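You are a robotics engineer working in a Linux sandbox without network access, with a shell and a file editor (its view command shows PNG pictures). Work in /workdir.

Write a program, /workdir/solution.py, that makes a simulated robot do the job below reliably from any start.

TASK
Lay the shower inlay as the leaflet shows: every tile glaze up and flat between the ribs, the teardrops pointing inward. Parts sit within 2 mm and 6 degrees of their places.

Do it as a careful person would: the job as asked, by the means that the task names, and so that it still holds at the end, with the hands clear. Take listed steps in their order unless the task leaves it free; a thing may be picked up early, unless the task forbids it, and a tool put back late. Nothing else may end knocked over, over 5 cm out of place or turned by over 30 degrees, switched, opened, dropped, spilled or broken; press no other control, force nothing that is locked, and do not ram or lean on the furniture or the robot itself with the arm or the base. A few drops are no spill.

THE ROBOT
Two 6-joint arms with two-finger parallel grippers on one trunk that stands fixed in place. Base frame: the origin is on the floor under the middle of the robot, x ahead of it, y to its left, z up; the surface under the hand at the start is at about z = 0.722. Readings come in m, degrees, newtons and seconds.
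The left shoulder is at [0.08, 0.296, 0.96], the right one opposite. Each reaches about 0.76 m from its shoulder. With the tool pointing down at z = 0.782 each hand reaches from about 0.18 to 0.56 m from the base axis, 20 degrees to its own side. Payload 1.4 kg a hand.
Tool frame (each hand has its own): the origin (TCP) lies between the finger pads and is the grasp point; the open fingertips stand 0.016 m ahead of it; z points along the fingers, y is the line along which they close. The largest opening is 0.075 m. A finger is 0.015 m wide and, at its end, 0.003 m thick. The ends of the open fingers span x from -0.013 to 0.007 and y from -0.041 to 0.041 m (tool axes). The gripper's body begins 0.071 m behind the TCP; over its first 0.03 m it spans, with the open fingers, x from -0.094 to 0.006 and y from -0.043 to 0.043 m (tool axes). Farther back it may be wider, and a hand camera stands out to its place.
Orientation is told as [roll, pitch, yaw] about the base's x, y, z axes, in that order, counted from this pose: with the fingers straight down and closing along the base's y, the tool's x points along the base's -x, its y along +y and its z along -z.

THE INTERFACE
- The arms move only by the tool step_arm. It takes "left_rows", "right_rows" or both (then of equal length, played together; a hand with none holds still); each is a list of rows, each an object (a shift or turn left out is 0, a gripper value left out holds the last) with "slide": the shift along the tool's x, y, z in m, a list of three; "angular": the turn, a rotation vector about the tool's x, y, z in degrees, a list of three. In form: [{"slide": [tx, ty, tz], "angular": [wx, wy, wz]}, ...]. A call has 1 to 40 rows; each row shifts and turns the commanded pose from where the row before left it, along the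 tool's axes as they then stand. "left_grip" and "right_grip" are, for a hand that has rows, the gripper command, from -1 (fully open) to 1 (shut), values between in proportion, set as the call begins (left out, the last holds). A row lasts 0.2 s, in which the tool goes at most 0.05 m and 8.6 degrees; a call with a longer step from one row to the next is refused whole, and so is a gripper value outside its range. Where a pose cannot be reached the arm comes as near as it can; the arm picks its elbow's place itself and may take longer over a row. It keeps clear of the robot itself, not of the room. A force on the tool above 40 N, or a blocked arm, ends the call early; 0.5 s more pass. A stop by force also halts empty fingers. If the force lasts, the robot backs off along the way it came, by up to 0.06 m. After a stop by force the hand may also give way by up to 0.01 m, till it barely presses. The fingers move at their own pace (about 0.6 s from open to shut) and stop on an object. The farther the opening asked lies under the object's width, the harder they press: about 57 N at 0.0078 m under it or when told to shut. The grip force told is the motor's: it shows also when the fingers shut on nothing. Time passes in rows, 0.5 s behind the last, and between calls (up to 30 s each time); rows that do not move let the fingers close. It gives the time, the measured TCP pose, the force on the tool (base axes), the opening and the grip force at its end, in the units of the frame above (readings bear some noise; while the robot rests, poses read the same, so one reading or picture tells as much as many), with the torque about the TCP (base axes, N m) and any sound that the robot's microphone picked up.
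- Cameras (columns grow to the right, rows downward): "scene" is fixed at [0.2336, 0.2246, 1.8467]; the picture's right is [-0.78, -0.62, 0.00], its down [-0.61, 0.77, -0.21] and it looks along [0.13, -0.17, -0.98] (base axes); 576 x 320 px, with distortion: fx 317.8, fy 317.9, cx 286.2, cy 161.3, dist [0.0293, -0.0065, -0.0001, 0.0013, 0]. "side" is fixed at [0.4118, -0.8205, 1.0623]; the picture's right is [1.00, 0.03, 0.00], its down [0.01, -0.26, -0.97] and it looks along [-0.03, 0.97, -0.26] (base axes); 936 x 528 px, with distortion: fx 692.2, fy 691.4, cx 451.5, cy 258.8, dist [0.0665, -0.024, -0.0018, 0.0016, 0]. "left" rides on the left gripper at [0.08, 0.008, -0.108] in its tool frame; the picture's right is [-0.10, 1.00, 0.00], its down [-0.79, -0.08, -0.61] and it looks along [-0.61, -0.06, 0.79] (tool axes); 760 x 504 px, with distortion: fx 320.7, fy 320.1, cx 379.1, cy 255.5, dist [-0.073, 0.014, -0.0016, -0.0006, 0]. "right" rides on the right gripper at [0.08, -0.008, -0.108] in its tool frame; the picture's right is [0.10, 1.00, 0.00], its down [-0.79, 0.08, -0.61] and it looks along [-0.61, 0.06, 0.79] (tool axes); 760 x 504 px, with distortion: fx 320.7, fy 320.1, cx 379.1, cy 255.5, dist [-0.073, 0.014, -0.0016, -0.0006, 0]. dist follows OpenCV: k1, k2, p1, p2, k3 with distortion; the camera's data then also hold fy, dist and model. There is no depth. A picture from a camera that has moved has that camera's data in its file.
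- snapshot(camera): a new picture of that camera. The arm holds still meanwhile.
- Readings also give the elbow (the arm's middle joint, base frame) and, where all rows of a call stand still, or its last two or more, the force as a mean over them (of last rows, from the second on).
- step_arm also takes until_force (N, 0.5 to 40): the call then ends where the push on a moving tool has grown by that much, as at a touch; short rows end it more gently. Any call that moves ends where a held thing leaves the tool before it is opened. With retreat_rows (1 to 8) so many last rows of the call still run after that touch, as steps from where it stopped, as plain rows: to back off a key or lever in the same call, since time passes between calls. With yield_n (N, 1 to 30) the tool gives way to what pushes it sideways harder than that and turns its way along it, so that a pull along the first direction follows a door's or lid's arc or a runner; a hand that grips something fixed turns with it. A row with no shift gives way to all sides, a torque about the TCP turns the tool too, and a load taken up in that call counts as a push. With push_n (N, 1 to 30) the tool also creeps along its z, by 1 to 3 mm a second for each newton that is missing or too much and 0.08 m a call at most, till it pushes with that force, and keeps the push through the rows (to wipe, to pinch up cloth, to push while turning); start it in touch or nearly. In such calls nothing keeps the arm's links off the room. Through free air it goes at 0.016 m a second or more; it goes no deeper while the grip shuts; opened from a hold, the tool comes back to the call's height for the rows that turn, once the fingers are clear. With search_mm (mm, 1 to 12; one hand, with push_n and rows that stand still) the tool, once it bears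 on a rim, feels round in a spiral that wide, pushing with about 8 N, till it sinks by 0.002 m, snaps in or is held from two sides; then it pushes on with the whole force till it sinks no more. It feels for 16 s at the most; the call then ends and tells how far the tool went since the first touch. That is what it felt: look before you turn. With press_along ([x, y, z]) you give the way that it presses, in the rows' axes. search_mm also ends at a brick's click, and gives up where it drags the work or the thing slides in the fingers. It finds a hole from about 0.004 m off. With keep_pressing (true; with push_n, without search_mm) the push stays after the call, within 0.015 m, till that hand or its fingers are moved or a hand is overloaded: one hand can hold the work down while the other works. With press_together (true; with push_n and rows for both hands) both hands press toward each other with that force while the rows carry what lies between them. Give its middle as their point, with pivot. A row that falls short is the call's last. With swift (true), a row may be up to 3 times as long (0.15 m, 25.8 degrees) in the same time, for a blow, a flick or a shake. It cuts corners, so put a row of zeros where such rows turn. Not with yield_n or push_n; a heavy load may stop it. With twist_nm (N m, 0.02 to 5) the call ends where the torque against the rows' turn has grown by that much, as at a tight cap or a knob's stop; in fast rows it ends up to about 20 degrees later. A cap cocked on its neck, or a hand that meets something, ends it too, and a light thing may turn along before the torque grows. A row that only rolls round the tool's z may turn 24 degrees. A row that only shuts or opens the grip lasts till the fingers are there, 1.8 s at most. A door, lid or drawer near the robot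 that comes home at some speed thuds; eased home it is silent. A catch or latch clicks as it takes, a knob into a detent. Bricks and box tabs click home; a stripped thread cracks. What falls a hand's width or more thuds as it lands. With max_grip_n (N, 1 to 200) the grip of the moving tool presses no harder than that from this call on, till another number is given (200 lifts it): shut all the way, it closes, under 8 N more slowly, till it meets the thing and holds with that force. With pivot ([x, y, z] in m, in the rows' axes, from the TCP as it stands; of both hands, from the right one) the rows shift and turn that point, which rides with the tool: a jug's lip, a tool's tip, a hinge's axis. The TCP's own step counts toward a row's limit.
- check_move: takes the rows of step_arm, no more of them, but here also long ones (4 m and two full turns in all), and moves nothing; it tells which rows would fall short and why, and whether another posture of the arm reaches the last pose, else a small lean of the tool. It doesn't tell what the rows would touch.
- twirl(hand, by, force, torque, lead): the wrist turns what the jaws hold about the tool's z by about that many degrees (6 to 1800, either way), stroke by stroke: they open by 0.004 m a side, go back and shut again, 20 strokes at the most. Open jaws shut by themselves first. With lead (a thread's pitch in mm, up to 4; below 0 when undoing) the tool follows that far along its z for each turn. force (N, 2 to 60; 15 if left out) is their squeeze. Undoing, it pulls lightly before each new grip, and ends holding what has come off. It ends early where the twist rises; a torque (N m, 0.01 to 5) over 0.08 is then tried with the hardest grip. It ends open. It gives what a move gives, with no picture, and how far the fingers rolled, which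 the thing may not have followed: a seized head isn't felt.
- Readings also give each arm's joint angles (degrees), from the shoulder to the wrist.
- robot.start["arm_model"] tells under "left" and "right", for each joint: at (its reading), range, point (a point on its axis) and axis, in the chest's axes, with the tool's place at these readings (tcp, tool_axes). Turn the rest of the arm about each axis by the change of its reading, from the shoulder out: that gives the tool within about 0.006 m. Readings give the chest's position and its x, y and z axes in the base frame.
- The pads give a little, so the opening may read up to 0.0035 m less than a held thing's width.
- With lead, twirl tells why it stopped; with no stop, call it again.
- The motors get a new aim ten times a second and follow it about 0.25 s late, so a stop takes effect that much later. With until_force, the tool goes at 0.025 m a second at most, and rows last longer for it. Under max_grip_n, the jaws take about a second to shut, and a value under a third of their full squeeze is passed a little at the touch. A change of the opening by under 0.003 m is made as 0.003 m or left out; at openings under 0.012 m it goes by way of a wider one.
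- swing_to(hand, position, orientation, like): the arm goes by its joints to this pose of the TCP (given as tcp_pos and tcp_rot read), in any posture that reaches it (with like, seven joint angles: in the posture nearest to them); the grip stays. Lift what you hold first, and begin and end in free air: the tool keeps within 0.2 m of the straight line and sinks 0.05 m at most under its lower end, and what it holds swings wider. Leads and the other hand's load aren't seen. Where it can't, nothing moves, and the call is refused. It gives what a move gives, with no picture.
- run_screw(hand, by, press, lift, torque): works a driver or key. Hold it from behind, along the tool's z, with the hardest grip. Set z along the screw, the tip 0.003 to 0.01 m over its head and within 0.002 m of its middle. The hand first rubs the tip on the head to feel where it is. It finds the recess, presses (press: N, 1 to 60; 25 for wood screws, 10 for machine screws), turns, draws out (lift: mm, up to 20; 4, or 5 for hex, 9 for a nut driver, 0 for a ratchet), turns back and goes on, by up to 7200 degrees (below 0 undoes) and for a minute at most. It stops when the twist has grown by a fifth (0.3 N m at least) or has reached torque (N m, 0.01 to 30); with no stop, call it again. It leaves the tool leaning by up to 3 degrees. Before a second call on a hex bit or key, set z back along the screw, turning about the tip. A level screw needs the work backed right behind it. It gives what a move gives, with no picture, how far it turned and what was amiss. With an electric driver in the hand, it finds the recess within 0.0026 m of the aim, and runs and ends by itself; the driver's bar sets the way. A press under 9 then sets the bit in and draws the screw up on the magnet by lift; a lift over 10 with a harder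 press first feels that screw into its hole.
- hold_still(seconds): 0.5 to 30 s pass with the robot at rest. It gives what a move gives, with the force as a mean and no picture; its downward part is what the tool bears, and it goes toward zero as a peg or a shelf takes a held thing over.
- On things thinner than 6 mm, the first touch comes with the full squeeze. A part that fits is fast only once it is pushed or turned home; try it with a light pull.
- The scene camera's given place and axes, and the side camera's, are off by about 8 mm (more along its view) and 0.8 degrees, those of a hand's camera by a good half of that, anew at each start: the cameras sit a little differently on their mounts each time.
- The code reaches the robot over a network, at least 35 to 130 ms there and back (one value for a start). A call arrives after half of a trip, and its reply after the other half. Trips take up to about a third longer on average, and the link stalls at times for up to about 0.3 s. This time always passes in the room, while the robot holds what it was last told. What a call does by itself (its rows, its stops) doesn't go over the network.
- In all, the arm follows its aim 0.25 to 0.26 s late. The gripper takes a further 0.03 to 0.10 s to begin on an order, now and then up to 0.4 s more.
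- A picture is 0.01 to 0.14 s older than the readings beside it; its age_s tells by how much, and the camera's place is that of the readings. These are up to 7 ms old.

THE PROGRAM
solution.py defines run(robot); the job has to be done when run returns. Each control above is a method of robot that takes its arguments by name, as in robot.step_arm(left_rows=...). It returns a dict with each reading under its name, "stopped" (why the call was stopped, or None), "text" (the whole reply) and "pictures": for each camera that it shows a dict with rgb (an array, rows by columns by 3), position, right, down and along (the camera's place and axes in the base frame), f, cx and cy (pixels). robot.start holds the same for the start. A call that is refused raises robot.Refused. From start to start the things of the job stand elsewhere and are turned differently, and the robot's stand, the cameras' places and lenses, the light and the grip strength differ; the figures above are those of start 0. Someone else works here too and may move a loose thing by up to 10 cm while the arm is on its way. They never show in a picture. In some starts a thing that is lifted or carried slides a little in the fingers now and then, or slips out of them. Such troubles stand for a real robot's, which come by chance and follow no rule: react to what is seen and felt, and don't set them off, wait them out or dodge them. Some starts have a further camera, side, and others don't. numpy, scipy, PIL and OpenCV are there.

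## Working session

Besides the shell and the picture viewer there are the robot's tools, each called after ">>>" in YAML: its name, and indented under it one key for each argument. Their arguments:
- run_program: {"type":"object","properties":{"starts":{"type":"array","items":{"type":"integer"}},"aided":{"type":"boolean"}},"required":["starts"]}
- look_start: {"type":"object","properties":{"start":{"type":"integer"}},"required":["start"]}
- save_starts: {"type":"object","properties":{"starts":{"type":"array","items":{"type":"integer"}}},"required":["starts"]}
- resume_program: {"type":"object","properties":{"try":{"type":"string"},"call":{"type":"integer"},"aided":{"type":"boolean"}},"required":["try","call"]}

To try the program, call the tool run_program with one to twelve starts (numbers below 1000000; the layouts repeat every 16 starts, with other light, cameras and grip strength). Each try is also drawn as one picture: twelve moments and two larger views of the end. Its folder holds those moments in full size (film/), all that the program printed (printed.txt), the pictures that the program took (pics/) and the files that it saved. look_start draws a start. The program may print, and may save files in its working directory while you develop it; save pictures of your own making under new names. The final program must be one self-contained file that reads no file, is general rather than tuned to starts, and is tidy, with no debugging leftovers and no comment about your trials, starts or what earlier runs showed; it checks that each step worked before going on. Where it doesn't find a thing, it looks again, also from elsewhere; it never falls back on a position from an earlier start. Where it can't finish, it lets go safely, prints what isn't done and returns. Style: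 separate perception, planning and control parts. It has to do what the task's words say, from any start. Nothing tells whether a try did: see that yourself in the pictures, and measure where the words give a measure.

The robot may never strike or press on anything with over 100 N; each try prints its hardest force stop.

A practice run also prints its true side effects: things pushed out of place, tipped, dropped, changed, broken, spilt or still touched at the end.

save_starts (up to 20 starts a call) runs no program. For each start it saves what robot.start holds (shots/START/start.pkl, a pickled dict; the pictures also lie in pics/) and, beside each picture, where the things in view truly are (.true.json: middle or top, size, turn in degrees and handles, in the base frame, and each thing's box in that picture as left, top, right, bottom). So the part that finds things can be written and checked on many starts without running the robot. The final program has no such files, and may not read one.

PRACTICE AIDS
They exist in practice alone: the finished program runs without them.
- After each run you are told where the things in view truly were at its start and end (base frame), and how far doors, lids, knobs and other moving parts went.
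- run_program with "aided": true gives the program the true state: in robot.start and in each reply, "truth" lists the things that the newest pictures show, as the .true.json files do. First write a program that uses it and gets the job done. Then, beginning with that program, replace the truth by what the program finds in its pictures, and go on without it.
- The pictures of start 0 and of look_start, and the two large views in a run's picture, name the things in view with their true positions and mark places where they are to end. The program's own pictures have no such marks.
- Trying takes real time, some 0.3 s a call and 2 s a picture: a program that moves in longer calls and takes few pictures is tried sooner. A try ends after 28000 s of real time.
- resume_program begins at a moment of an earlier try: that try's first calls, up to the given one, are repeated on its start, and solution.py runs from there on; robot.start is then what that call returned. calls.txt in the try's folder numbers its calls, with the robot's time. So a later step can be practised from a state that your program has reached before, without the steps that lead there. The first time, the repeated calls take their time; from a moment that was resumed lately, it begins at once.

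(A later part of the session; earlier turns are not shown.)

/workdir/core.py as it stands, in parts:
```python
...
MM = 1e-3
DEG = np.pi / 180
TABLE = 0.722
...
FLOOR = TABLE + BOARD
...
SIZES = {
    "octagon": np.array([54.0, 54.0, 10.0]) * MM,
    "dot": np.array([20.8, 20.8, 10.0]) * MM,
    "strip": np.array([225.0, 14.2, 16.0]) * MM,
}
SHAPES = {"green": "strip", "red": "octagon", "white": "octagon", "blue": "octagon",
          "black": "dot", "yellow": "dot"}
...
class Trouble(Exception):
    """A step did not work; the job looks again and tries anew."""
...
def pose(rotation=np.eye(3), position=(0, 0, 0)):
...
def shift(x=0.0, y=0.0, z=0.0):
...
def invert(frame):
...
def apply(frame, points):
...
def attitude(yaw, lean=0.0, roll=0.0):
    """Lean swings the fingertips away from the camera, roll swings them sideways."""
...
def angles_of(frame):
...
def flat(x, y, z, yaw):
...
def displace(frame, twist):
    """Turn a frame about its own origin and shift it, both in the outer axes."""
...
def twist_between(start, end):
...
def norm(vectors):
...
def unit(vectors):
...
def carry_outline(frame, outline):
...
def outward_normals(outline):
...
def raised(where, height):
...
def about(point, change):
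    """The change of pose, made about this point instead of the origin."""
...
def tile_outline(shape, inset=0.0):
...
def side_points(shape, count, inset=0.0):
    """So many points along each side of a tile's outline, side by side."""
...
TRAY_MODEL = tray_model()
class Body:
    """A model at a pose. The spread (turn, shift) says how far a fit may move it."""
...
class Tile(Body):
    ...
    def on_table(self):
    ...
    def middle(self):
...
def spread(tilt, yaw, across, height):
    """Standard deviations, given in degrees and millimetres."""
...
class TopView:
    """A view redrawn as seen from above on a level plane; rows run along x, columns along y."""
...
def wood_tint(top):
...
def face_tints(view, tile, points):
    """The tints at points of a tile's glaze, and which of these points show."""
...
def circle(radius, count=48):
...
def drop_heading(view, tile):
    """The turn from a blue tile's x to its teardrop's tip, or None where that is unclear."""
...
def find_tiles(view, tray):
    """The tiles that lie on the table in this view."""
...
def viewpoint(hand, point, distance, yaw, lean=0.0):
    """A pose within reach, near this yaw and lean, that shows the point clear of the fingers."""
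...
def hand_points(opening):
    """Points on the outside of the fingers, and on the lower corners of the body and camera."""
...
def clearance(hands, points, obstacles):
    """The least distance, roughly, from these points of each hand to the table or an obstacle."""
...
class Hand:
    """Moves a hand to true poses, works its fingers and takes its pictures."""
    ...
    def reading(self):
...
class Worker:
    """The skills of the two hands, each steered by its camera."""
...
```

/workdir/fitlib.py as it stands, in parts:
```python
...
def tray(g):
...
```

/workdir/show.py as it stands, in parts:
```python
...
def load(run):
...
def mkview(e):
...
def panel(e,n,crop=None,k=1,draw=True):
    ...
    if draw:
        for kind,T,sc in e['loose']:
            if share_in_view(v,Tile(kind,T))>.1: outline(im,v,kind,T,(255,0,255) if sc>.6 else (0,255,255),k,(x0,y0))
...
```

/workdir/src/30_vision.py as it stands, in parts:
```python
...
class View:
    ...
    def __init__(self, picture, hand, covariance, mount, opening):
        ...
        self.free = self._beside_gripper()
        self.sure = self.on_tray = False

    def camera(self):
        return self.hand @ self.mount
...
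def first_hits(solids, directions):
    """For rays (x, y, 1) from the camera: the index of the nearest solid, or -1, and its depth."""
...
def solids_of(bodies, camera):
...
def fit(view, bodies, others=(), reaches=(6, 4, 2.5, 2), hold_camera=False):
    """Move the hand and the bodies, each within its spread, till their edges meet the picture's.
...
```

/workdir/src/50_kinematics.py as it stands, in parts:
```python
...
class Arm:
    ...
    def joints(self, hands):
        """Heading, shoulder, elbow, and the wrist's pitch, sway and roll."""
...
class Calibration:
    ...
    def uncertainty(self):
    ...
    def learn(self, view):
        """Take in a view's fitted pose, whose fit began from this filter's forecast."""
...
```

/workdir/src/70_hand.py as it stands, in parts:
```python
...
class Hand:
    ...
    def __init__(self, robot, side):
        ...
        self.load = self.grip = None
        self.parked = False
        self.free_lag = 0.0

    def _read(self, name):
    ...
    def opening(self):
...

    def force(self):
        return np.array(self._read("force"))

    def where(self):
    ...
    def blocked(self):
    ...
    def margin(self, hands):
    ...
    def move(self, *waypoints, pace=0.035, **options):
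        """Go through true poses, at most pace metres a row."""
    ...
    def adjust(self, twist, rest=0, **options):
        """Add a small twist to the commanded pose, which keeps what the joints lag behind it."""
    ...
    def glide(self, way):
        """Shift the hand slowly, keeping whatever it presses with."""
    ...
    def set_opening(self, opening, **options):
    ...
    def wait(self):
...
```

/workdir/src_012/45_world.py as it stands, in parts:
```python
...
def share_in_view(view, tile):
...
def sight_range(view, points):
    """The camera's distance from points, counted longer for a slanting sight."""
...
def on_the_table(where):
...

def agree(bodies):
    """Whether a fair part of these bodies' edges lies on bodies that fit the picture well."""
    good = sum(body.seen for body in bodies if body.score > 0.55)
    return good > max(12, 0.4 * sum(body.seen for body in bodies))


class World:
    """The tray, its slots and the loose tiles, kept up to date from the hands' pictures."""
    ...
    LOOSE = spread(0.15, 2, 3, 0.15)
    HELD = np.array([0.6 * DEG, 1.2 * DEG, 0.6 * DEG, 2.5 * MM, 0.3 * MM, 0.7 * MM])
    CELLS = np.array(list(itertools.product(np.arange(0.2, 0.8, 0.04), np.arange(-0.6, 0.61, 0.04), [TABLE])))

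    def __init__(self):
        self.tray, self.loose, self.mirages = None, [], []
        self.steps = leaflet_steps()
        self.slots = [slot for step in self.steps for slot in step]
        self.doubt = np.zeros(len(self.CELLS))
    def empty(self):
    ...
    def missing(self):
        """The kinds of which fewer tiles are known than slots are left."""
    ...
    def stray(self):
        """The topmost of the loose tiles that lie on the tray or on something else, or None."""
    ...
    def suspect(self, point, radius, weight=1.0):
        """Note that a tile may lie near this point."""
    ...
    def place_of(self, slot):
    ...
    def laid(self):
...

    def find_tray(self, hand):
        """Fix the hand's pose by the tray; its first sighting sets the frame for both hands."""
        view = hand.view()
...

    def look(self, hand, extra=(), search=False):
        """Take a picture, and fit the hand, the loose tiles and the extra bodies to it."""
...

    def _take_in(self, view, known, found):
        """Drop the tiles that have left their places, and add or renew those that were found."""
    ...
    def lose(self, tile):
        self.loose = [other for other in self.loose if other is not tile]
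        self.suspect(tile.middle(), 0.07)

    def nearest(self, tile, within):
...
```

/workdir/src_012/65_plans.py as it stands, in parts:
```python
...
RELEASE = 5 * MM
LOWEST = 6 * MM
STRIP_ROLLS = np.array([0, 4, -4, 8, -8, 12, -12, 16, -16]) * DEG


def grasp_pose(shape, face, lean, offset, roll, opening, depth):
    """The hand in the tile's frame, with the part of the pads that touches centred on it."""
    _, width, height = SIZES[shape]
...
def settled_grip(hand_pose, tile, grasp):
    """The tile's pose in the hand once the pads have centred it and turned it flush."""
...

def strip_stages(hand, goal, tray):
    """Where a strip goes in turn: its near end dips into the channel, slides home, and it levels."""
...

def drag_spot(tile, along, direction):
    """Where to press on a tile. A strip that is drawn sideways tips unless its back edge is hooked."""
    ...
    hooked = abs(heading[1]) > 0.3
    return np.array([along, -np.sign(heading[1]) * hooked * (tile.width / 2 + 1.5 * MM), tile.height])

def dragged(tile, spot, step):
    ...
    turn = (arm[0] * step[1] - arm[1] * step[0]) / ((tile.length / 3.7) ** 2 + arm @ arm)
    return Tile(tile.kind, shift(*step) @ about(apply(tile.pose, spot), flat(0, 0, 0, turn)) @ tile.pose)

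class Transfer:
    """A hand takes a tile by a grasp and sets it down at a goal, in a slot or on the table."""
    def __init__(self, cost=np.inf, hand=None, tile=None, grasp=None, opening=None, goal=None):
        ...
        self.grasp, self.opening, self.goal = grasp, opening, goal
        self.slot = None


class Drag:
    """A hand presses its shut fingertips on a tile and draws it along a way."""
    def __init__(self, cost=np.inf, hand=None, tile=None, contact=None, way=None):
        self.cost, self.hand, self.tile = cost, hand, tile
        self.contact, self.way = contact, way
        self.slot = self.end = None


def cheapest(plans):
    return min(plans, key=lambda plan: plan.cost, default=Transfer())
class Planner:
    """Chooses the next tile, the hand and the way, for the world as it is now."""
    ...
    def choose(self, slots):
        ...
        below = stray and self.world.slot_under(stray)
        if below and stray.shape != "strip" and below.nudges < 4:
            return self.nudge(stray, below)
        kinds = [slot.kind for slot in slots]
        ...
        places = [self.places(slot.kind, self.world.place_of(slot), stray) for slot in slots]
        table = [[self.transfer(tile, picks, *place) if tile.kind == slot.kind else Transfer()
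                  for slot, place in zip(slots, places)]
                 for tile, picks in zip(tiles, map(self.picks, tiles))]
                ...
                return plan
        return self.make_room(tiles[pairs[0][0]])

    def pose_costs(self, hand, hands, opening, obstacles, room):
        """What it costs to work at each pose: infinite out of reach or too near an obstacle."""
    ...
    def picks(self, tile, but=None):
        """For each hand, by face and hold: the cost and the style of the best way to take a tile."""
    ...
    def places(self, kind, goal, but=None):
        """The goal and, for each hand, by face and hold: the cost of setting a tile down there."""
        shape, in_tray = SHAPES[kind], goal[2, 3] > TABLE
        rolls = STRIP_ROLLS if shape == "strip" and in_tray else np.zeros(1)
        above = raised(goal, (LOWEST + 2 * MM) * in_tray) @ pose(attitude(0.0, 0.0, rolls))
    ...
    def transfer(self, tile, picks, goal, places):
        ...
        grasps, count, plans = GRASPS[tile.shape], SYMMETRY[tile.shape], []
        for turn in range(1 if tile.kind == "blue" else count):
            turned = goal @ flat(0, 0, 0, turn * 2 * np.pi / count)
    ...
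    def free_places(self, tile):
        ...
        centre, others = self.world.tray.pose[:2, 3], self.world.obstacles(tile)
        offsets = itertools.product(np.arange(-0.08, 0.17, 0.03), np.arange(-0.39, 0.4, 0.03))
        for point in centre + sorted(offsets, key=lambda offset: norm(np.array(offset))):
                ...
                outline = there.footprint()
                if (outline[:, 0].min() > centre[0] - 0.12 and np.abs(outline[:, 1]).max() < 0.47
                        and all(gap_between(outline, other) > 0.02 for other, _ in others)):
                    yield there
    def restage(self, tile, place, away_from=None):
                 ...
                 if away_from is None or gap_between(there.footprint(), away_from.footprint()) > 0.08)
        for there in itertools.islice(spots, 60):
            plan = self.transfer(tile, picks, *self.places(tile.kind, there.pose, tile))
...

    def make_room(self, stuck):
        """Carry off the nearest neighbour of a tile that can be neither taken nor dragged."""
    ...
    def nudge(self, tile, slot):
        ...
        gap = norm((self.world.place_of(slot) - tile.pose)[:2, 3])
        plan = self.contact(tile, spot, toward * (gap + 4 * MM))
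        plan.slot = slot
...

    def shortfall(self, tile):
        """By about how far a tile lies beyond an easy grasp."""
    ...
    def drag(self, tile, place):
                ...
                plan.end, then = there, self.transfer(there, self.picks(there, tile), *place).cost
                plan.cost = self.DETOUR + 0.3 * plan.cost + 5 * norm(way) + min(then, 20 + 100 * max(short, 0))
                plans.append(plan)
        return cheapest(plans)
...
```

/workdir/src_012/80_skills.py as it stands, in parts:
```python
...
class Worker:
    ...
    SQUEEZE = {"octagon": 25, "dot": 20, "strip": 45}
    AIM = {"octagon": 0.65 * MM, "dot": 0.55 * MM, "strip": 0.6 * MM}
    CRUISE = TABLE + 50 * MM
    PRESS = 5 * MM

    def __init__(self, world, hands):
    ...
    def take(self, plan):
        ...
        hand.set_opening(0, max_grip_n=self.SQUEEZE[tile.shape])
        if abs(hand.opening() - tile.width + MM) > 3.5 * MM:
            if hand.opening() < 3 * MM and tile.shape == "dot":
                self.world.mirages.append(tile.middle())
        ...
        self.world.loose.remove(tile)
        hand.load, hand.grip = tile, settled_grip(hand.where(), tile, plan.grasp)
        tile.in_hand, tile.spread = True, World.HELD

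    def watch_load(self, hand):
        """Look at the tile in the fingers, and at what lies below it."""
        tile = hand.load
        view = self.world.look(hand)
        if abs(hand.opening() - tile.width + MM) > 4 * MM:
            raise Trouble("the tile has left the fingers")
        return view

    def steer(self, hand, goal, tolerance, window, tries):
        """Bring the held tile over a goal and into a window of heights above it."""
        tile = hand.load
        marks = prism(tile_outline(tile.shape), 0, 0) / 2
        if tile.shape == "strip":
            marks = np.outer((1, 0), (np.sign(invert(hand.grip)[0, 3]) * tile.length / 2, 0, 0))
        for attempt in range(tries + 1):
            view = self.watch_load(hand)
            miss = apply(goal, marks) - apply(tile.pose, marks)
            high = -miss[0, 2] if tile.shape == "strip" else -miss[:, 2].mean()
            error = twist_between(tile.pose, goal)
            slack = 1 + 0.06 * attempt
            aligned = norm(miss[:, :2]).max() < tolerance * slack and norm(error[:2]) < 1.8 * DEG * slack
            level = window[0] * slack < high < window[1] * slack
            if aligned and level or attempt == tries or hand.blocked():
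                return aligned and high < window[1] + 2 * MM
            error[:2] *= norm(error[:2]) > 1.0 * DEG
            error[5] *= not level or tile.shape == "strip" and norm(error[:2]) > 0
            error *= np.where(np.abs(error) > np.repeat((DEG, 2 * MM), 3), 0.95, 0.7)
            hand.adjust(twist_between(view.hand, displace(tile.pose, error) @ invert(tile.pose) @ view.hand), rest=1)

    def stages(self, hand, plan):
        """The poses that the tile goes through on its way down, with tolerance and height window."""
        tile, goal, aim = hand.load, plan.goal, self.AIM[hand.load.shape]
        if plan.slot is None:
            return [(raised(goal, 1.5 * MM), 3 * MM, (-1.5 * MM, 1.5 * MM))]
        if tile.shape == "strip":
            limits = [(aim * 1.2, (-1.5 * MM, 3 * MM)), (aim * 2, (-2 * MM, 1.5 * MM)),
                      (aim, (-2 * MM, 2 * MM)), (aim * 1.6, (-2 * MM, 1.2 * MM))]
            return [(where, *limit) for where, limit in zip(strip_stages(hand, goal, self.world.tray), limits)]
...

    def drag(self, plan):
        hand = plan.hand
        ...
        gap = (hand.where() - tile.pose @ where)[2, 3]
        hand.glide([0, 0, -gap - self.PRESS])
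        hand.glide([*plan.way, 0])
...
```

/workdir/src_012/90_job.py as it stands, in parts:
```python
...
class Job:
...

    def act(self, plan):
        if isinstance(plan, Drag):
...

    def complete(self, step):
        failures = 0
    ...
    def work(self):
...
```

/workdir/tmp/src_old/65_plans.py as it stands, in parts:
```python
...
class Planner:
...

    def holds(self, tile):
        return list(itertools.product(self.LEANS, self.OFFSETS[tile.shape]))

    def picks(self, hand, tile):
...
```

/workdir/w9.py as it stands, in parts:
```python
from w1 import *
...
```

View /workdir/tmp/v.png

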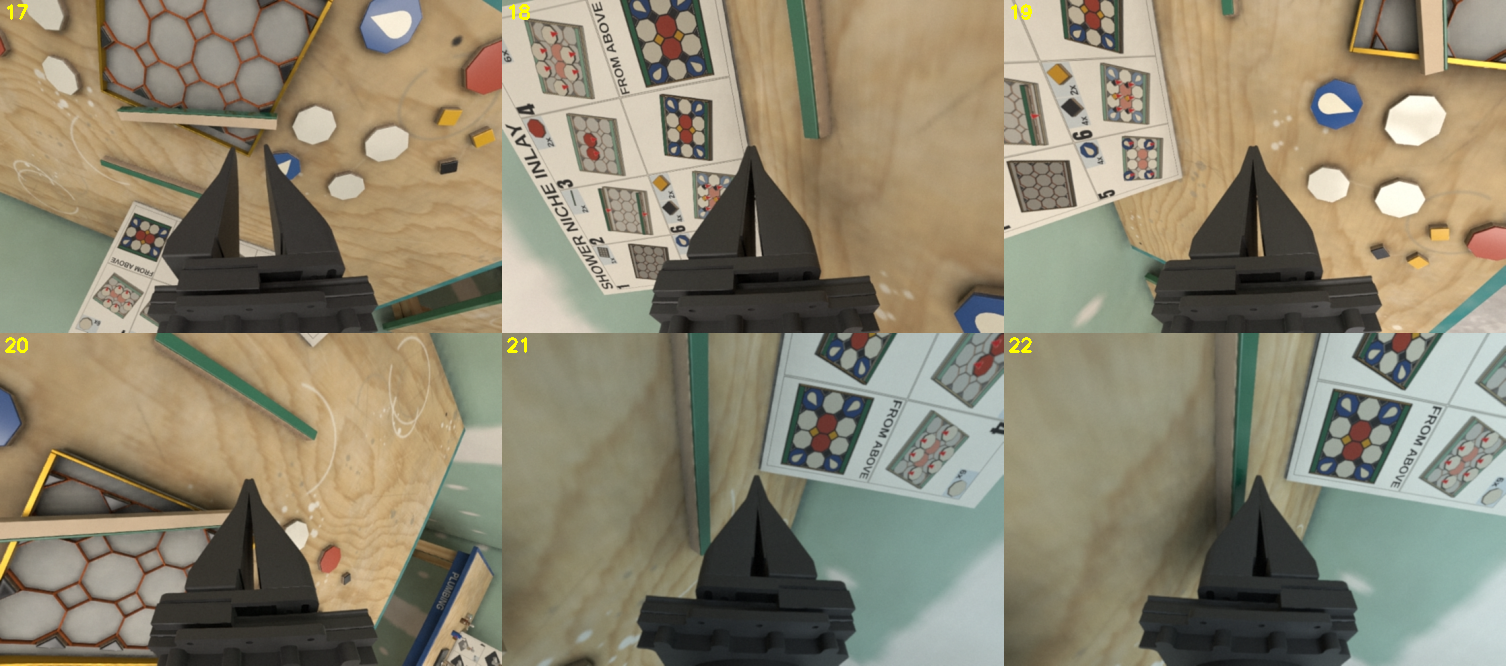

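```bash
cd /workdir && cat > ed.py <<'E'
def sub(path,a,b):
    path='/workdir/src/'+path
    s=open(path).read(); assert s.count(a)==1,(path,a,s.count(a)); open(path,'w').write(s.replace(a,b))
def cut(path,a,b,new):
    """replace from a (inclusive) up to b (exclusive)"""
    path='/workdir/src/'+path
    s=open(path).read(); assert s.count(a)==1,(path,a,s.count(a)); i=s.index(a); j=len(s) if b is None else s.index(b,i+1)
    open(path,'w').write(s[:i]+new+s[j:])
E
cat > src/42_strays.py <<'E'
# ======================================================================================
# Perception: tiles that lie on other things
# ======================================================================================

def surface(bodies, points):
    """The height of the uppermost thing at each point of the table."""
    far = 100.0
    above = pose(np.diag([1.0, -1, -1]), (0, 0, far))
    depth = first_hits(solids_of(bodies, above), points[:, :2] * [1, -1] / (far - TABLE))[1]
    return np.maximum(far - depth, TABLE)


def lay_on(tile, bodies):
    """The pose in which a tile, let down where it is, comes to rest on these bodies."""
    outline = tile_outline(tile.shape)
    grid = np.mgrid[-tile.length / 2:tile.length / 2:0.9 * MM, -tile.width / 2:tile.width / 2:0.9 * MM]
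    grid, normals = grid.reshape(2, -1).T, outward_normals(outline)
    grid = grid[(grid @ normals.T < (outline * normals).sum(1)).all(1)]
    underside = np.r_[grid, side_points(tile.shape, 50).reshape(-1, 2)]
    centre, along = tile.pose[:2, 3], tile.pose[:3, 0]
    where = flat(*centre, TABLE, np.arctan2(along[1], along[0]))
    for _ in range(2):
        points = carry_outline(where, underside)
        points = np.c_[points - centre, surface(bodies, points)]
        planes = ConvexHull(np.r_[points, [[0, 0, 0]]]).equations
        planes = planes[planes[:, 2] > 0.5]
        heights = -planes[:, 3] / planes[:, 2]
        up = planes[heights.argmin(), :3]
        side = unit(np.cross(up, along))
        where = pose(np.c_[np.cross(side, up), side, up], (*centre, heights.min()))
    return where


def seatings(kind, place, bodies):
    """A tile seated in its place, and the ways in which it could just have missed it."""
    outline, miss = tile_outline(SHAPES[kind]), 2.2 * MM
    turn = 2 * miss / norm(outline - np.roll(outline, 1, axis=0)).max()
    changes = [shift(*offset) for offset in circle(miss, 8)] + [flat(0, 0, 0, s * turn) for s in (-1, 1)]
    return [place] + [lay_on(Tile(kind, place @ change), bodies) for change in changes]


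def score_poses(view, kind, poses, bodies):
    """How well a tile in each of these poses fits the picture, and how many of its edges show."""
    tiles = [Tile(kind, where, spread(0.2, 0.8, 0.45, 0.2)) for where in poses]
    for tile in tiles:
        fit(view, [tile], bodies, reaches=(2.5, 2), hold_camera=True)
    return np.array([(tile.score, tile.seen) for tile in tiles]).T


E
python - <<'E'
import sys; sys.path.insert(0,'/workdir')
from ed import *
w='45_world.py'
cut(w,'def agree(','class World','''def agree(bodies):
    """Whether a fair part of these bodies' edges was found in the picture."""
    found = sum(body.score * body.seen for body in bodies)
    return found > max(12, 0.4 * sum(body.seen for body in bodies))


''')
sub(w,'''    HELD = np.array([0.6 * DEG, 1.2 * DEG, 0.6 * DEG, 2.5 * MM, 0.3 * MM, 0.7 * MM])
''','''    ASTRAY = spread(1, 2, 2, 0.6)
    HELD = np.array([0.2 * DEG, 0.4 * DEG, 0.3 * DEG, 2 * MM, 0.3 * MM, 0.4 * MM])
    SLID = HELD * [2, 5, 1, 1.5, 1, 3]
''')
sub(w,'''        self.tray, self.loose, self.mirages = None, [], []
''','''        self.tray, self.loose, self.mirages = None, [], []
        self.dropped = set()
''')
sub(w,'''    def find_tray(self, hand):
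''','''    def bodies(self):
        return [self.tray] + self.laid() + self.loose

    def find_tray(self, hand):
''')
cut(w,'    def look(self','    def _take_in','''    def look(self, hand, search=False):
        """Take a picture, and fit the hand, its load and the loose tiles to it."""
        view = hand.view()
        twins = self._locate(view, hand, (7, 5, 3, 2))
        if not view.sure or view.surprise > 40:
            hand.wait()
            view = hand.view()
            twins = self._locate(view, hand, (7, 5, 3, 2))
        if not view.sure:
            twins = self._locate(view, hand, (16, 12, 9, 6, 4, 2.5))
        if view.sure:
            hand.calibration.learn(view)
        if hand.load:
            self._follow_load(view, hand)
        for tile, twin in twins.items():
            tile.score = twin.score * view.sure * (twin.seen >= 8)
            if tile.score > 0.7 and sight_range(view, tile.middle()) < max(tile.range, 0.3):
                tile.pose = on_the_table(twin.pose) if tile.on_table() else twin.pose
                tile.range = sight_range(view, tile.middle())
        if search:
            self._take_in(view, twins, find_tiles(view, self.tray))
        return view

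    def _locate(self, view, hand, reaches):
        """Fit the hand to the known things; gives the loose tiles in view with their fitted twins."""
        view.hand, view.covariance = forecast, covariance = hand.where(), hand.calibration.uncertainty()
        marks = [Body(TRAY_MODEL, self.tray.pose)]
        marks += [tile for tile in self.laid() if share_in_view(view, tile) > 0]
        twins = {tile: tile.twin(spread=self.LOOSE if tile.on_table() else self.ASTRAY)
                 for tile in self.loose if share_in_view(view, tile) > 0.2}
        bodies = marks + list(twins.values())
        if hand.load:
            hand.load.pose = view.hand @ hand.grip
        fit(view, bodies + [hand.load] * bool(hand.load), reaches=reaches)
        view.sure = agree(bodies)
        view.on_tray = view.sure and agree(marks)
        if not view.sure:
            view.hand, view.covariance = forecast, covariance
        change = twist_between(forecast, view.hand)
        view.surprise = change @ np.linalg.solve(covariance, change)
        return twins

    def _follow_load(self, view, hand):
        """Measure how a tile sits in the fingers: at the first look, and again if it has slid."""
        best, bonus = hand.load, 0.12 if hand.grip_seen else -1
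        best.pose = view.hand @ hand.grip
        trials = [(0, self.HELD)] + [(slide * MM, self.SLID) for slide in (0, 4, -4, 9, -9)]
        for slide, deviation in trials:
            if best.score + bonus > 0.87:
                break
            twin = best.twin(view.hand @ shift(slide) @ hand.grip, deviation)
            twin.in_hand = True
            fit(view, [twin], self.bodies(), reaches=(4, 3, 2, 2), hold_camera=True)
            if twin.seen >= 8 and twin.score > best.score + bonus:
                best, bonus = twin, 0.12 * (deviation is self.HELD)
        hand.load.pose, hand.load.score = best.pose, best.score
        hand.grip, hand.grip_seen = invert(view.hand) @ best.pose, True

''')
sub('30_vision.py','''        self.sure = self.on_tray = False
''','''        self.sure = self.on_tray = False
        self.surprise = 0.0
''')
sub('70_hand.py','''        self.parked = False
        self.free_lag''','''        self.parked = self.grip_seen = False
        self.free_lag''')
sub('70_hand.py','''    def force(self):
        return np.array(self._read("force"))
''','''    def holds(self, tile):
        return abs(self.opening() - tile.width + MM) < 3.8 * MM
''')

p='65_plans.py'
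sub(p,'''STRIP_ROLLS = np.array([0, 4, -4, 8, -8, 12, -12, 16, -16]) * DEG
''','''STRIP_ROLLS = np.array([0, 4, -4, 8, -8, 12, -12, 16, -16]) * DEG
# A fallen strip is let go tilted past its balance; this is its pose then, from the upright one.
RIGHTING = (shift(0, SIZES["strip"][1] / 2, MM) @ pose(attitude(0.0, 0.0, 57 * DEG))
            @ shift(0, SIZES["strip"][2] / 2))
''')
cut(p,'def strip_stages','def drag_spot','''class Stage:
    """A pose on a tile's way down, and how near a point of the tile has to come to its place.

    The limits are in millimetres along, across, below and above, and in degrees of tilt and yaw.
    """

    def __init__(self, where, limits, point=(0, 0, 0)):
        self.pose, self.point = where, shift(*point)
        self.limits = np.array(limits) * [MM, MM, MM, MM, DEG, DEG]

    def correction(self, where, slack):
        """The change of pose that brings a tile nearer, or None if it is near enough."""
        here, limits = where @ self.point, self.limits * slack
        error = twist_between(here, self.pose @ self.point)
        miss = error[3:] @ attitude(angles_of(self.pose)[0])
        tilt, level = norm(error[:2]), -limits[3] < miss[2] < limits[2]
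        if level and norm(miss[:2] / limits[:2]) < 1 and tilt < limits[4] and abs(error[2]) < limits[5]:
            return None
        error[:2] *= tilt > 0.55 * self.limits[4]
        error[5] *= not level
        error *= np.where(np.abs(error) > np.repeat((DEG, 2 * MM), 3), 0.95, 0.7)
        return displace(here, error) @ invert(here)


def strip_stages(hand, goal, tray):
    """A strip's near end dips into the channel and slides home; then the strip comes level."""
    end = np.sign(invert(hand.grip)[0, 3])
    inward = np.sign((invert(goal) @ tray.pose)[1, 3])
    rolled = goal @ pose(attitude(0.0, 0.0, STRIP_ROLLS))
    margins = hand.margin(raised(rolled, 0.02) @ invert(hand.grip))
    roll = STRIP_ROLLS[np.argmax(np.minimum(margins, 7 * DEG))]
    tip = (end * hand.load.length / 2, 0, 0)

    def stage(height, back, aside, pitch, limits):
        turn = about(tip, pose(attitude(0.0, -end * pitch * DEG) @ attitude(0.0, 0.0, roll)))
        lift = height * MM + hand.load.width / 2 * abs(np.sin(roll))
        return Stage(goal @ shift(-end * back * MM, inward * aside * MM, lift) @ turn, limits, tip)

    return [stage(13, 2.5, 0.7, 3, (1.6, 1.0, 1.5, 3, 1.4, 0.4)),
            stage(6, 2.5, 0.5, 3, (2.2, 1.3, 2, 1.5, 1.4, 0.4)),
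            stage(5.5, -0.9, 0, 2.7, (0.8, 0.8, 2, 2, 1.4, 0.35)),
            stage(1.5, -0.7, 0, 0, (1.2, 1.3, 1.5, 1.4, 1.2, 0.5))]


def descent(hand, plan, world):
    """The stages by which the tile in a hand comes down to where it is let go."""
    tile, goal = hand.load, plan.goal
    if plan.slot is None:
        return [Stage(raised(goal, 1.5 * MM), (4, 4, 1.5, 1.5, 2.5, 4))]
    if tile.shape == "strip":
        return strip_stages(hand, goal, world.tray)
    heights = np.arange(LOWEST, 13 * MM, 0.25 * MM)
    hands = np.array([raised(goal, height) for height in heights]) @ invert(hand.grip)
    gaps = clearance(hands, hand_points(tile.width + RELEASE), world.obstacles())
    height = heights[np.argmax(np.minimum(gaps, 1.5 * MM))]
    return [Stage(raised(goal, 14 * MM), (1.5, 1.5, 2.5, 4, 1.8, 2)),
            Stage(raised(goal, height), (0.55, 0.55, 1.2, 2, 1.8, 1.2))]


''')
sub(p,'(tile.width / 2 + 1.5 * MM), tile.height])','(tile.width / 2 + 3 * MM), tile.height])')
sub(p,'''    return Tile(tile.kind, shift(*step) @ about(apply(tile.pose, spot), flat(0, 0, 0, turn)) @ tile.pose)''',
'''    return tile.twin(shift(*step) @ about(apply(tile.pose, spot), flat(0, 0, 0, turn)) @ tile.pose)''')
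sub(p,'''        self.contact, self.way = contact, way
        self.slot = self.end = None
''','''        self.contact, self.way, self.press = contact, way, 4 * MM
        self.slot, self.end = None, tile
''')
sub(p,'''        if below and stray.shape != "strip" and below.nudges < 4:
''','''        if below and stray.shape != "strip" and below.nudges % 4 < 3:
''')
sub(p,'''        table = [[self.transfer(tile, picks, *place) if tile.kind == slot.kind else Transfer()
                  for slot, place in zip(slots, places)]''','''        table = [[self.transfer(tile, picks, *place) if tile.kind == slot.kind and not tile.fallen
                  else Transfer() for slot, place in zip(slots, places)]''')
sub(p,'''        return self.make_room(tiles[pairs[0][0]])
''','''        return self.shove(stray) if stray else self.make_room(tiles[pairs[0][0]])
''')
sub(p,'goal[2, 3] > TABLE\n','goal[2, 3] > FLOOR - MM\n')
sub(p,'range(1 if tile.kind == "blue" else count):','range(1 if tile.kind == "blue" or tile.fallen else count):')
sub(p,'np.arange(-0.39, 0.4, 0.03))','np.arange(-0.54, 0.55, 0.03))')
sub(p,'np.abs(outline[:, 1]).max() < 0.47\n','np.abs(outline[:, 1]).max() < 0.56\n')
cut(p,'        for there in itertools.islice(spots, 60):','    def make_room','''        for there in itertools.islice(spots, 240):
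            goal = there.pose @ RIGHTING if tile.fallen else there.pose
            plan = self.transfer(tile, picks, *self.places(tile.kind, goal, tile))
            if np.isfinite(plan.cost):
                then = self.transfer(there, self.picks(there, tile), *place).cost
                plan.cost += self.DETOUR + (then if tile.on_table() and not tile.fallen else min(then, 20))
                plan.end = there
                plans.append(plan)
            if len(plans) == 40:
                break
        return cheapest(plans)

    def aside(self, hand):
        """Set the tile in a hand down on the nearest free place that the hand reaches well."""
        tile, obstacles, plans = hand.load, self.world.obstacles(), []
        turns = pose(attitude(np.arange(8 if tile.shape != "strip" else 1) * 45 * DEG))
        for there in itertools.islice(self.free_places(tile), 400):
            goals = there.pose @ turns
            hands = raised(goals, MM) @ invert(hand.grip)
            costs = self.pose_costs(hand, hands, tile.width + RELEASE, obstacles, MM)
            goal = goals[costs.argmin()]
            plans.append(Transfer(costs.min() + 3 * norm((goal - tile.pose)[:2, 3]), hand, tile, goal=goal))
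            plans[-1].end = tile.twin(goal)
        return cheapest(plans)

''')
sub(p,'''        self.slot = None


class Drag''','''        self.slot = self.end = None


class Drag''')
cut(p,'        plan = self.contact(tile, spot, toward * (gap','    def shortfall','''        plan = self.contact(tile, spot, toward * (gap + 2 * MM))
        plan.slot, plan.press = slot, (2.5 + slot.nudges % 4) * MM
        return plan

    def shove(self, tile):
        """Draw a tile that cannot be taken where it lies onto what it leans on."""
        plans = []
        for direction in circle(1, 12):
            spot = np.r_[-0.15 * tile.width * direction @ tile.pose[:2, :2], tile.height]
            plan = self.contact(tile, spot, 0.02 * direction)
            plan.cost += 8 * direction @ tile.pose[:2, 2] + self.random.random()
            plans.append(plan)
        return cheapest(plans)

''')
sub(p,'''                plan.cost = self.DETOUR + 0.3 * plan.cost + 5 * norm(way) + min(then, 20 + 100 * max(short, 0))
''','''                plan.cost = (2 * self.DETOUR + 0.3 * plan.cost + 5 * norm(way)
                             + min(then, 20 + 100 * max(short, 0)))
                plan.press += 3 * MM * (abs(spot[1]) > tile.width / 2)
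''')

s='80_skills.py'
sub(s,'''    AIM = {"octagon": 0.65 * MM, "dot": 0.55 * MM, "strip": 0.6 * MM}
''','')
sub(s,'''    PRESS = 5 * MM
''','')
sub(s,'''        if abs(hand.opening() - tile.width + MM) > 3.5 * MM:
''','''        if not hand.holds(tile):
''')
cut(s,'        hand.load, hand.grip = tile, settled','    def drag(self','''        hand.load, hand.grip = tile, settled_grip(hand.where(), tile, plan.grasp)
        tile.in_hand, tile.spread, hand.grip_seen = True, None, False

    def watch_load(self, hand):
        """Look at the tile in the fingers; True if the hand's pose is known from the picture."""
        view = self.world.look(hand)
        if not hand.holds(hand.load):
            raise Trouble("the tile has left the fingers")
        return view.sure

    def steer(self, hand, stage, by_sight):
        """Bring the held tile to a stage of its way down, picture by picture."""
        for attempt in range(11):
            change = stage.correction(hand.load.pose, 1 + 0.06 * attempt)
            if change is None or attempt == 10 or hand.blocked():
                return change is None
            where = hand.load.pose @ invert(hand.grip)
            hand.adjust(twist_between(where, change @ where), rest=1)
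            if not self.watch_load(hand) and by_sight:
                return False

    def set_down(self, plan):
        hand, tile, by_sight = plan.hand, plan.hand.load, plan.slot is not None
        stages = descent(hand, plan, self.world)
        inward = (self.world.tray.pose - hand.where())[:2, 3]
        detour = [shift(*0.7 * inward) @ hand.where()] * int(tile.shape == "strip" and inward[0] < -0.12)
        self.travel(hand, *detour, raised(stages[0].pose, 10 * MM) @ invert(hand.grip), pace=0.025)
        if not ((self.watch_load(hand) or not by_sight)
                and all(self.steer(hand, stage, by_sight) for stage in stages)):
            hand.move(raised(hand.where(), 14 * MM), pace=0.01)
            raise Trouble("the tile did not come to its place")
        self.open_and_rise(hand)

    def open_and_rise(self, hand):
        """Let go, and draw the fingers back, upward and along their pads."""
        hand.set_opening(hand.load.width + RELEASE)
        hand.load, where = None, hand.where()
        back = unit(np.array([0, 0, 1]) - where[2, 1] * where[:3, 1])
        hand.move(shift(*35 * MM * back) @ where, pace=0.015)

    def let_go(self, hand):
        """After a mishap: lower whatever is still held till it touches, and come clear."""
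        if hand.load:
            if hand.opening() > 5 * MM:
                hand.adjust(np.r_[0, 0, 0, 0, 0, TABLE - hand.where()[2, 3]], until_force=8)
            self.world.dropped.add(hand.load.kind)
            self.world.suspect(apply(hand.where(), hand.grip[:3, 3]), 0.05, 5)
            self.open_and_rise(hand)

''')
cut(s,'        hand.glide([0, 0, -gap - self.PRESS])',None,'''        hand.glide([0, 0, -gap - plan.press])
        hand.glide([*(plan.way + 8 * MM * unit(plan.way)), 0])
        hand.glide([*-6 * MM * unit(plan.way) * (tile.shape == "strip"), plan.press + 8 * MM])
        hand.move(raised(hand.where(), 30 * MM), pace=0.015)
        return tile


''')

j='90_job.py'
cut(j,'    def act(self','    def complete','''    def carry(self, plan):
        """Take a tile and set it down; if it will not go where it should, put it aside."""
        hand = plan.hand
        self.worker.take(plan)
        for attempt in range(5):
            try:
                self.worker.set_down(plan)
                return plan
            except Trouble:
                if attempt == 4 or not hand.load or not hand.holds(hand.load):
                    raise
            if attempt >= 2:
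                plan = min((self.planner.aside(hand), plan), key=lambda plan: not np.isfinite(plan.cost))

    def act(self, plan):
        if isinstance(plan, Drag):
            tile = self.worker.drag(plan)
            self.world.loose.remove(tile)
            if not tile.on_table():
                self.world.dropped.add(tile.kind)
        else:
            plan = self.carry(plan)
        if plan.slot:
            plan.slot.nudges += 1
            self.check(plan.hand, plan.slot)
        else:
            self.world.suspect(plan.end.middle(), 0.05, 3)
            self.world.look(plan.hand, search=True)

    def check(self, hand, slot):
        """See whether a tile sits in its slot, from a second side too unless that is plain."""
        world, place = self.world, self.world.place_of(slot)
        slot.filled = False
        poses, found, edges = seatings(slot.kind, place, world.bodies()), 0, 1e-9
        for turn in (None, 100, -100):
            if turn:
                yaw = angles_of(hand.where())[0] + turn * DEG
                self.worker.travel(hand, viewpoint(hand, place[:3, 3], 0.19, yaw))
            view = world.look(hand)
            scores, seen = score_poses(view, slot.kind, poses, world.bodies()) * view.on_tray
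            found, edges = found + scores * seen, edges + seen
            scores = found / edges
            if scores[0] > max(0.6, scores[1:].max() + (0.08 if turn is None else 0)):
                break
        best = np.argmax(scores + 0.05 * (np.arange(len(scores)) == 0))
        tile = Tile(slot.kind, poses[best])
        turn = drop_heading(view, tile) if slot.kind == "blue" else None
        if scores[best] < 0.4:
            world.dropped.add(slot.kind)
            world.suspect(place[:3, 3], 0.05, 5)
        elif best or turn:
            world.loose.append(tile.twin(tile.pose @ flat(0, 0, 0, turn or 0.0)))
        else:
            slot.filled = True

''')
E
python build.py; grep -n "force()" dev_common.py
```

```text
31:    ok=_adj(self,tw,*a,**k);P('    adjust',tw*U,'lag',twist_between(self.aim,self.reading())[3:]/MM,'F',self.force());return ok
```

```bash
cd /workdir && python - <<'E'
import sys; sys.path.insert(0,'/workdir')
from ed import *
sub('65_plans.py','below.nudges % 4 < 3','below.nudges < 3')
sub('65_plans.py','(2.5 + slot.nudges % 4) * MM','(2.5 + slot.nudges) * MM')
sub('45_world.py','''        self.suspect(tile.middle(), 0.07)
''','''        self.suspect(tile.middle(), 0.07, 2)
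        if not tile.on_table():
            self.dropped.add(tile.kind)
''')
cut('90_job.py','    def act(self','    def check','''    def act(self, plan):
        if isinstance(plan, Drag):
            tile = self.worker.drag(plan)
            tile.pose = plan.end.pose
            self.world.lose(tile)
        else:
            plan = self.carry(plan)
        if plan.slot:
            plan.slot.nudges = (plan.slot.nudges + 1) * isinstance(plan, Drag)
            self.check(plan.hand, plan.slot)
        else:
            self.world.suspect(plan.end.middle(), 0.05, 2)
            self.world.look(plan.hand, search=True)

''')
E
cat > dev_common.py <<'E'
import pickle,time,traceback
LOG=[]
np.set_printoptions(suppress=True,linewidth=200,precision=2)
U=np.r_[[57.3]*3,[1e3]*3]
OUT=[]
def P(*a):
    if not OUT: OUT.append(open('log.txt','w'))
    print(*a,file=OUT[0],flush=True)
def ang(T): return angles_of(T)/DEG
def rec(t): return (t.kind,t.pose,t.score,t.fallen)
_look=World.look
def look(self,hand,search=False):
    w0=hand.where();loose0=[rec(t) for t in self.loose];g0=hand.grip;t0=hand.reply['t'];dropped=set(self.dropped)
    v=_look(self,hand,search)
    n=len(LOG)
    LOG.append(dict(side=hand.side,rgb=cv2.imencode('.jpg',v.rgb,[cv2.IMWRITE_JPEG_QUALITY,97,cv2.IMWRITE_JPEG_SAMPLING_FACTOR,cv2.IMWRITE_JPEG_SAMPLING_FACTOR_444])[1],hand=v.hand,start=w0,cov=v.covariance,mount=v.mount,opening=v.opening,tray=self.tray.pose,f=v.focal[0],fy=v.focal[1],cx=v.centre[0],cy=v.centre[1],dist=v.distortion,
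       loose=[rec(t) for t in self.loose],loose0=loose0,filled=[s.filled for s in self.slots],grip0=g0,load=hand.load and rec(hand.load),extra=[],dropped=dropped,reading=hand.calibration.reading))
    s=f'  #{n} {hand.side[0]} sure{int(v.sure)}{int(v.on_tray)} s{v.surprise:.0f}{" WAITED" if hand.reply["t"]!=t0 else ""} d{twist_between(w0,v.hand)*U} z{(v.hand[2,3]-TABLE)/MM:.1f} e{hand.arm.joints(hand.calibration.reading)[2]/DEG:.0f}'
    if hand.load:
        g=invert(v.hand)@hand.load.pose;s+=f' load {hand.load.score:.2f}/{hand.load.seen} g{g[:3,3]/MM}{ang(g)} w{hand.opening()/MM:.1f}'
    if search: s+=f' loose {len(self.loose)} missing {self.missing() or ""}'
    P(s);return v
World.look=look
_play=Hand._play
def play(self,aims,**o):
    ok=_play(self,aims,**o)
    if not ok: P('  !! play',self.side,self.reply['stopped'],self.reply['text'][:300].replace('\n',' | '))
    return ok
Hand._play=play
_adj=Hand.adjust
def adj(self,tw,*a,**k):
    ok=_adj(self,tw,*a,**k);P('    adjust',tw*U,'lag',twist_between(self.aim,self.reading())[3:]/MM,'F',np.array(self._read('force')));return ok
Hand.adjust=adj
def save(robot): pickle.dump(dict(log=LOG,truth=robot.start.get('truth')),open('log.pkl','wb'))
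_choose=Planner.choose
def choose(self,slots):
    t0=time.process_time();p=_choose(self,slots);dt=time.process_time()-t0
    if not np.isfinite(p.cost): P('NO PLAN',[str(s) for s in slots],[(t.kind,t.pose[:2,3]) for t in self.world.loose if t.kind in [s.kind for s in slots]],f'{dt:.1f}s')
    elif isinstance(p,Drag): P('PLAN drag',p.tile.kind+'!'*p.tile.fallen,p.hand.side,f'{p.cost:.2f}',p.tile.pose[:3,3]/MM,ang(p.tile.pose),'spot',apply(invert(p.tile.pose),p.contact[:3,3])/MM,'att',ang(p.contact),'way',p.way/MM,p.slot,f'{dt:.1f}s t',p.hand.reply['t'])
    else: P('PLAN take',p.tile.kind+'!'*p.tile.fallen,p.hand.side,f'{p.cost:.2f}',p.tile.pose[:3,3]/MM,ang(p.tile.pose),'grasp',ang(p.grasp),(p.grasp[:3,3]/MM).round(1),round(p.opening/MM,1),p.slot or p.goal[:2,3]/MM,f'{dt:.1f}s t',p.hand.reply['t'])
    return p
Planner.choose=choose
def _init(self,*a):
    Exception.__init__(self,*a);P('TROUBLE',*a)
Trouble.__init__=_init
_steer=Worker.steer
def steer(self,hand,stage,*a):
    ok=_steer(self,hand,stage,*a);e=invert(stage.pose@stage.point)@hand.load.pose@stage.point
    P('  steer',ok,'z',round(((stage.pose@stage.point)[2,3]-FLOOR)/MM,1),'err',e[:3,3]/MM,ang(e));return ok
Worker.steer=steer
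_take=Worker.take
def take(self,plan):
    _take(self,plan);h=plan.hand;P('  took',round(h.opening()/MM,1),h._read('finger_force'),'grip',h.grip[:3,3]/MM,ang(h.grip))
Worker.take=take
_sp=score_poses
def score_poses(*a):
    r=_sp(*a);P('    seat',r[0],r[1][0]);return r
_check=Job.check
def check(self,hand,slot):
    n=len(LOG);_check(self,hand,slot);P('CHECK',slot,self.world.slots.index(slot),'filled' if slot.filled else 'NOT FILLED',n,len(LOG)-n)
Job.check=check
_search=Job.search
def search(self,looks):
    _search(self,looks)
    if looks>20: report(self.world)
Job.search=search
def report(W):
    for t in W.loose: P('LOOSE',t.kind,*(t.pose[:2,3]).round(4),round(ang(t.pose)[0],1),round(t.range,2))
    P('TRAY',*W.tray.pose[:2,3].round(4),round(ang(W.tray.pose)[0],2),'missing',W.missing(),'looks',len(LOG))
def run(robot):
    try: run2(robot)
    except Exception: P(traceback.format_exc())
    P('END cpu',round(time.process_time()),'looks',len(LOG))
    save(robot)
E
cat > dev_e.py <<'E'
def run2(robot):
    J=Job(robot);W=J.world;K=J.worker
    try: J.work()
    finally: P('EMPTY',[str(s) for s in W.empty()])
E
sed -i 's/for kind,T,sc in e\[/for kind,T,sc,*_ in e[/' show.py
python build.py dev_common.py dev_e.py; df -h /workdir | tail -1; du -sh runs/012_start8/* ; du -sh runs; time python w9.py 012_start8 012_start6 012_start1
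```

```text
True 2257 lines
/dev/vda        252G  5.1G   77G   7% /
8.0K	runs/012_start8/calls.txt
2.9M	runs/012_start8/film
1.5M	runs/012_start8/film.png
56M	runs/012_start8/log.pkl
32K	runs/012_start8/log.txt
59M	runs/012_start8/pics
0	runs/012_start8/printed.txt
96K	runs/012_start8/solution.py
3.1G	runs
012_start8
  take green right 5.48 [ 0.69 -0.1 ] grasp [180.  35. -15.] [89.9  0.5  7.5] 27.2 TABLE [ 0.52 -0.35] 6.3s
  take green right 0.99 [ 0.52 -0.35] grasp [180.  -0.   0.] [50.6 -0.   9.5] 27.2 slot [0.41 0.07] 0.1s
  drag green left 9.21 [0.72 0.15] 87.0 spot [ -0.85 -11.99  17.74] att [-117.42   -0.     40.  ] way [-90.   0.] -> [0.63 0.15] 84.0 3.9s
  take green left 5.30 [0.63 0.15] grasp [180.  10.  15.] [63.2 -0.5  7.5] 27.2 slot [0.6  0.07] 5.7s
total 17.9
012_start6
  take green left 4.83 [0.7  0.29] grasp [-0. 20.  0.] [-76.7   0.    9.5] 27.2 slot [0.6  0.15] 8.4s
  drag green right 7.19 [ 0.72 -0.15] 82.0 spot [  0.21 -12.16  17.74] att [-92.26  -0.    40.  ] way [-77.94 -45.  ] -> [ 0.64 -0.19] 71.0 6.5s
  take green right 3.31 [ 0.64 -0.19] grasp [-0. 10. -8.] [-78.2  -0.1   8.5] 27.2 slot [0.41 0.16] 0.1s
total 16.7
012_start1
  take green left 4.45 [0.68 0.25] grasp [-0.  5. 21.] [-49.3   0.9   7.1] 27.2 slot [0.41 0.06] 8.4s
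  drag green right 12.36 [ 0.73 -0.03] 64.0 spot [-98.95  -2.09  17.35] att [-88.87  -0.    30.  ] way [-45.   -77.94] -> [ 0.69 -0.11] 62.0 6.5s
  take green right 8.53 [ 0.69 -0.11] grasp [ -0.  20. -15.] [-91.7  -0.5   7.5] 27.2 slot [0.59 0.05] 5.3s
total 22.0
real	0m57.188s
user	0m57.210s
sys	0m0.128s
```

```bash
cd /workdir && cat > z1.py <<'E'
from show import *
import glob
rows=[]
for run in ['012_start1','012_start6','012_start8','012_start10','012_start13','011_start2','011_start5','011_start8']:
    L=load(run);seen=0
    for n,e in enumerate(L[:22]):
        if e['load']: continue
        v=mkview(e);wood=None
        for k,T,sc,*_ in e['loose']:
            t=Tile(k,T)
            if k=='green' and share_in_view(v,t)>.3 and sight_range(v,t.middle())<.9:
                if wood is None: wood=wood_tint(TopView(v,TABLE+.01,.002))
                tint,sh=face_tints(v,t,np.c_[np.linspace(-.1,.1,30),np.zeros(30)])
                if sh.sum()>5:
                    m=np.median(tint[sh],0)-wood;rows.append((T[1,3]>.6,*m,m[1]+.25*m[0]))
                    if T[1,3]>.6: print(run,n,m)
R=np.array(rows)
for f in (0,1): print(f,(R[:,0]==f).sum());print(np.percentile(R[R[:,0]==f][:,1:],[0,5,25,50,75,95,100],axis=0))
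E
python z1.py
```

```text
012_start13 10 [-0.71  0.25 -0.18]
0 113
[[-0.79 -0.01 -0.77 -0.19]
 [-0.71  0.01 -0.63 -0.15]
 [-0.66  0.03 -0.37 -0.13]
 [-0.58  0.04 -0.32 -0.1 ]
 [-0.51  0.06 -0.24 -0.07]
 [-0.01  0.09  0.02  0.03]
 [ 0.02  0.13  0.08  0.08]]
1 1
[[-0.71  0.25 -0.18  0.07]
 [-0.71  0.25 -0.18  0.07]
 [-0.71  0.25 -0.18  0.07]
 [-0.71  0.25 -0.18  0.07]
 [-0.71  0.25 -0.18  0.07]
 [-0.71  0.25 -0.18  0.07]
 [-0.71  0.25 -0.18  0.07]]
```

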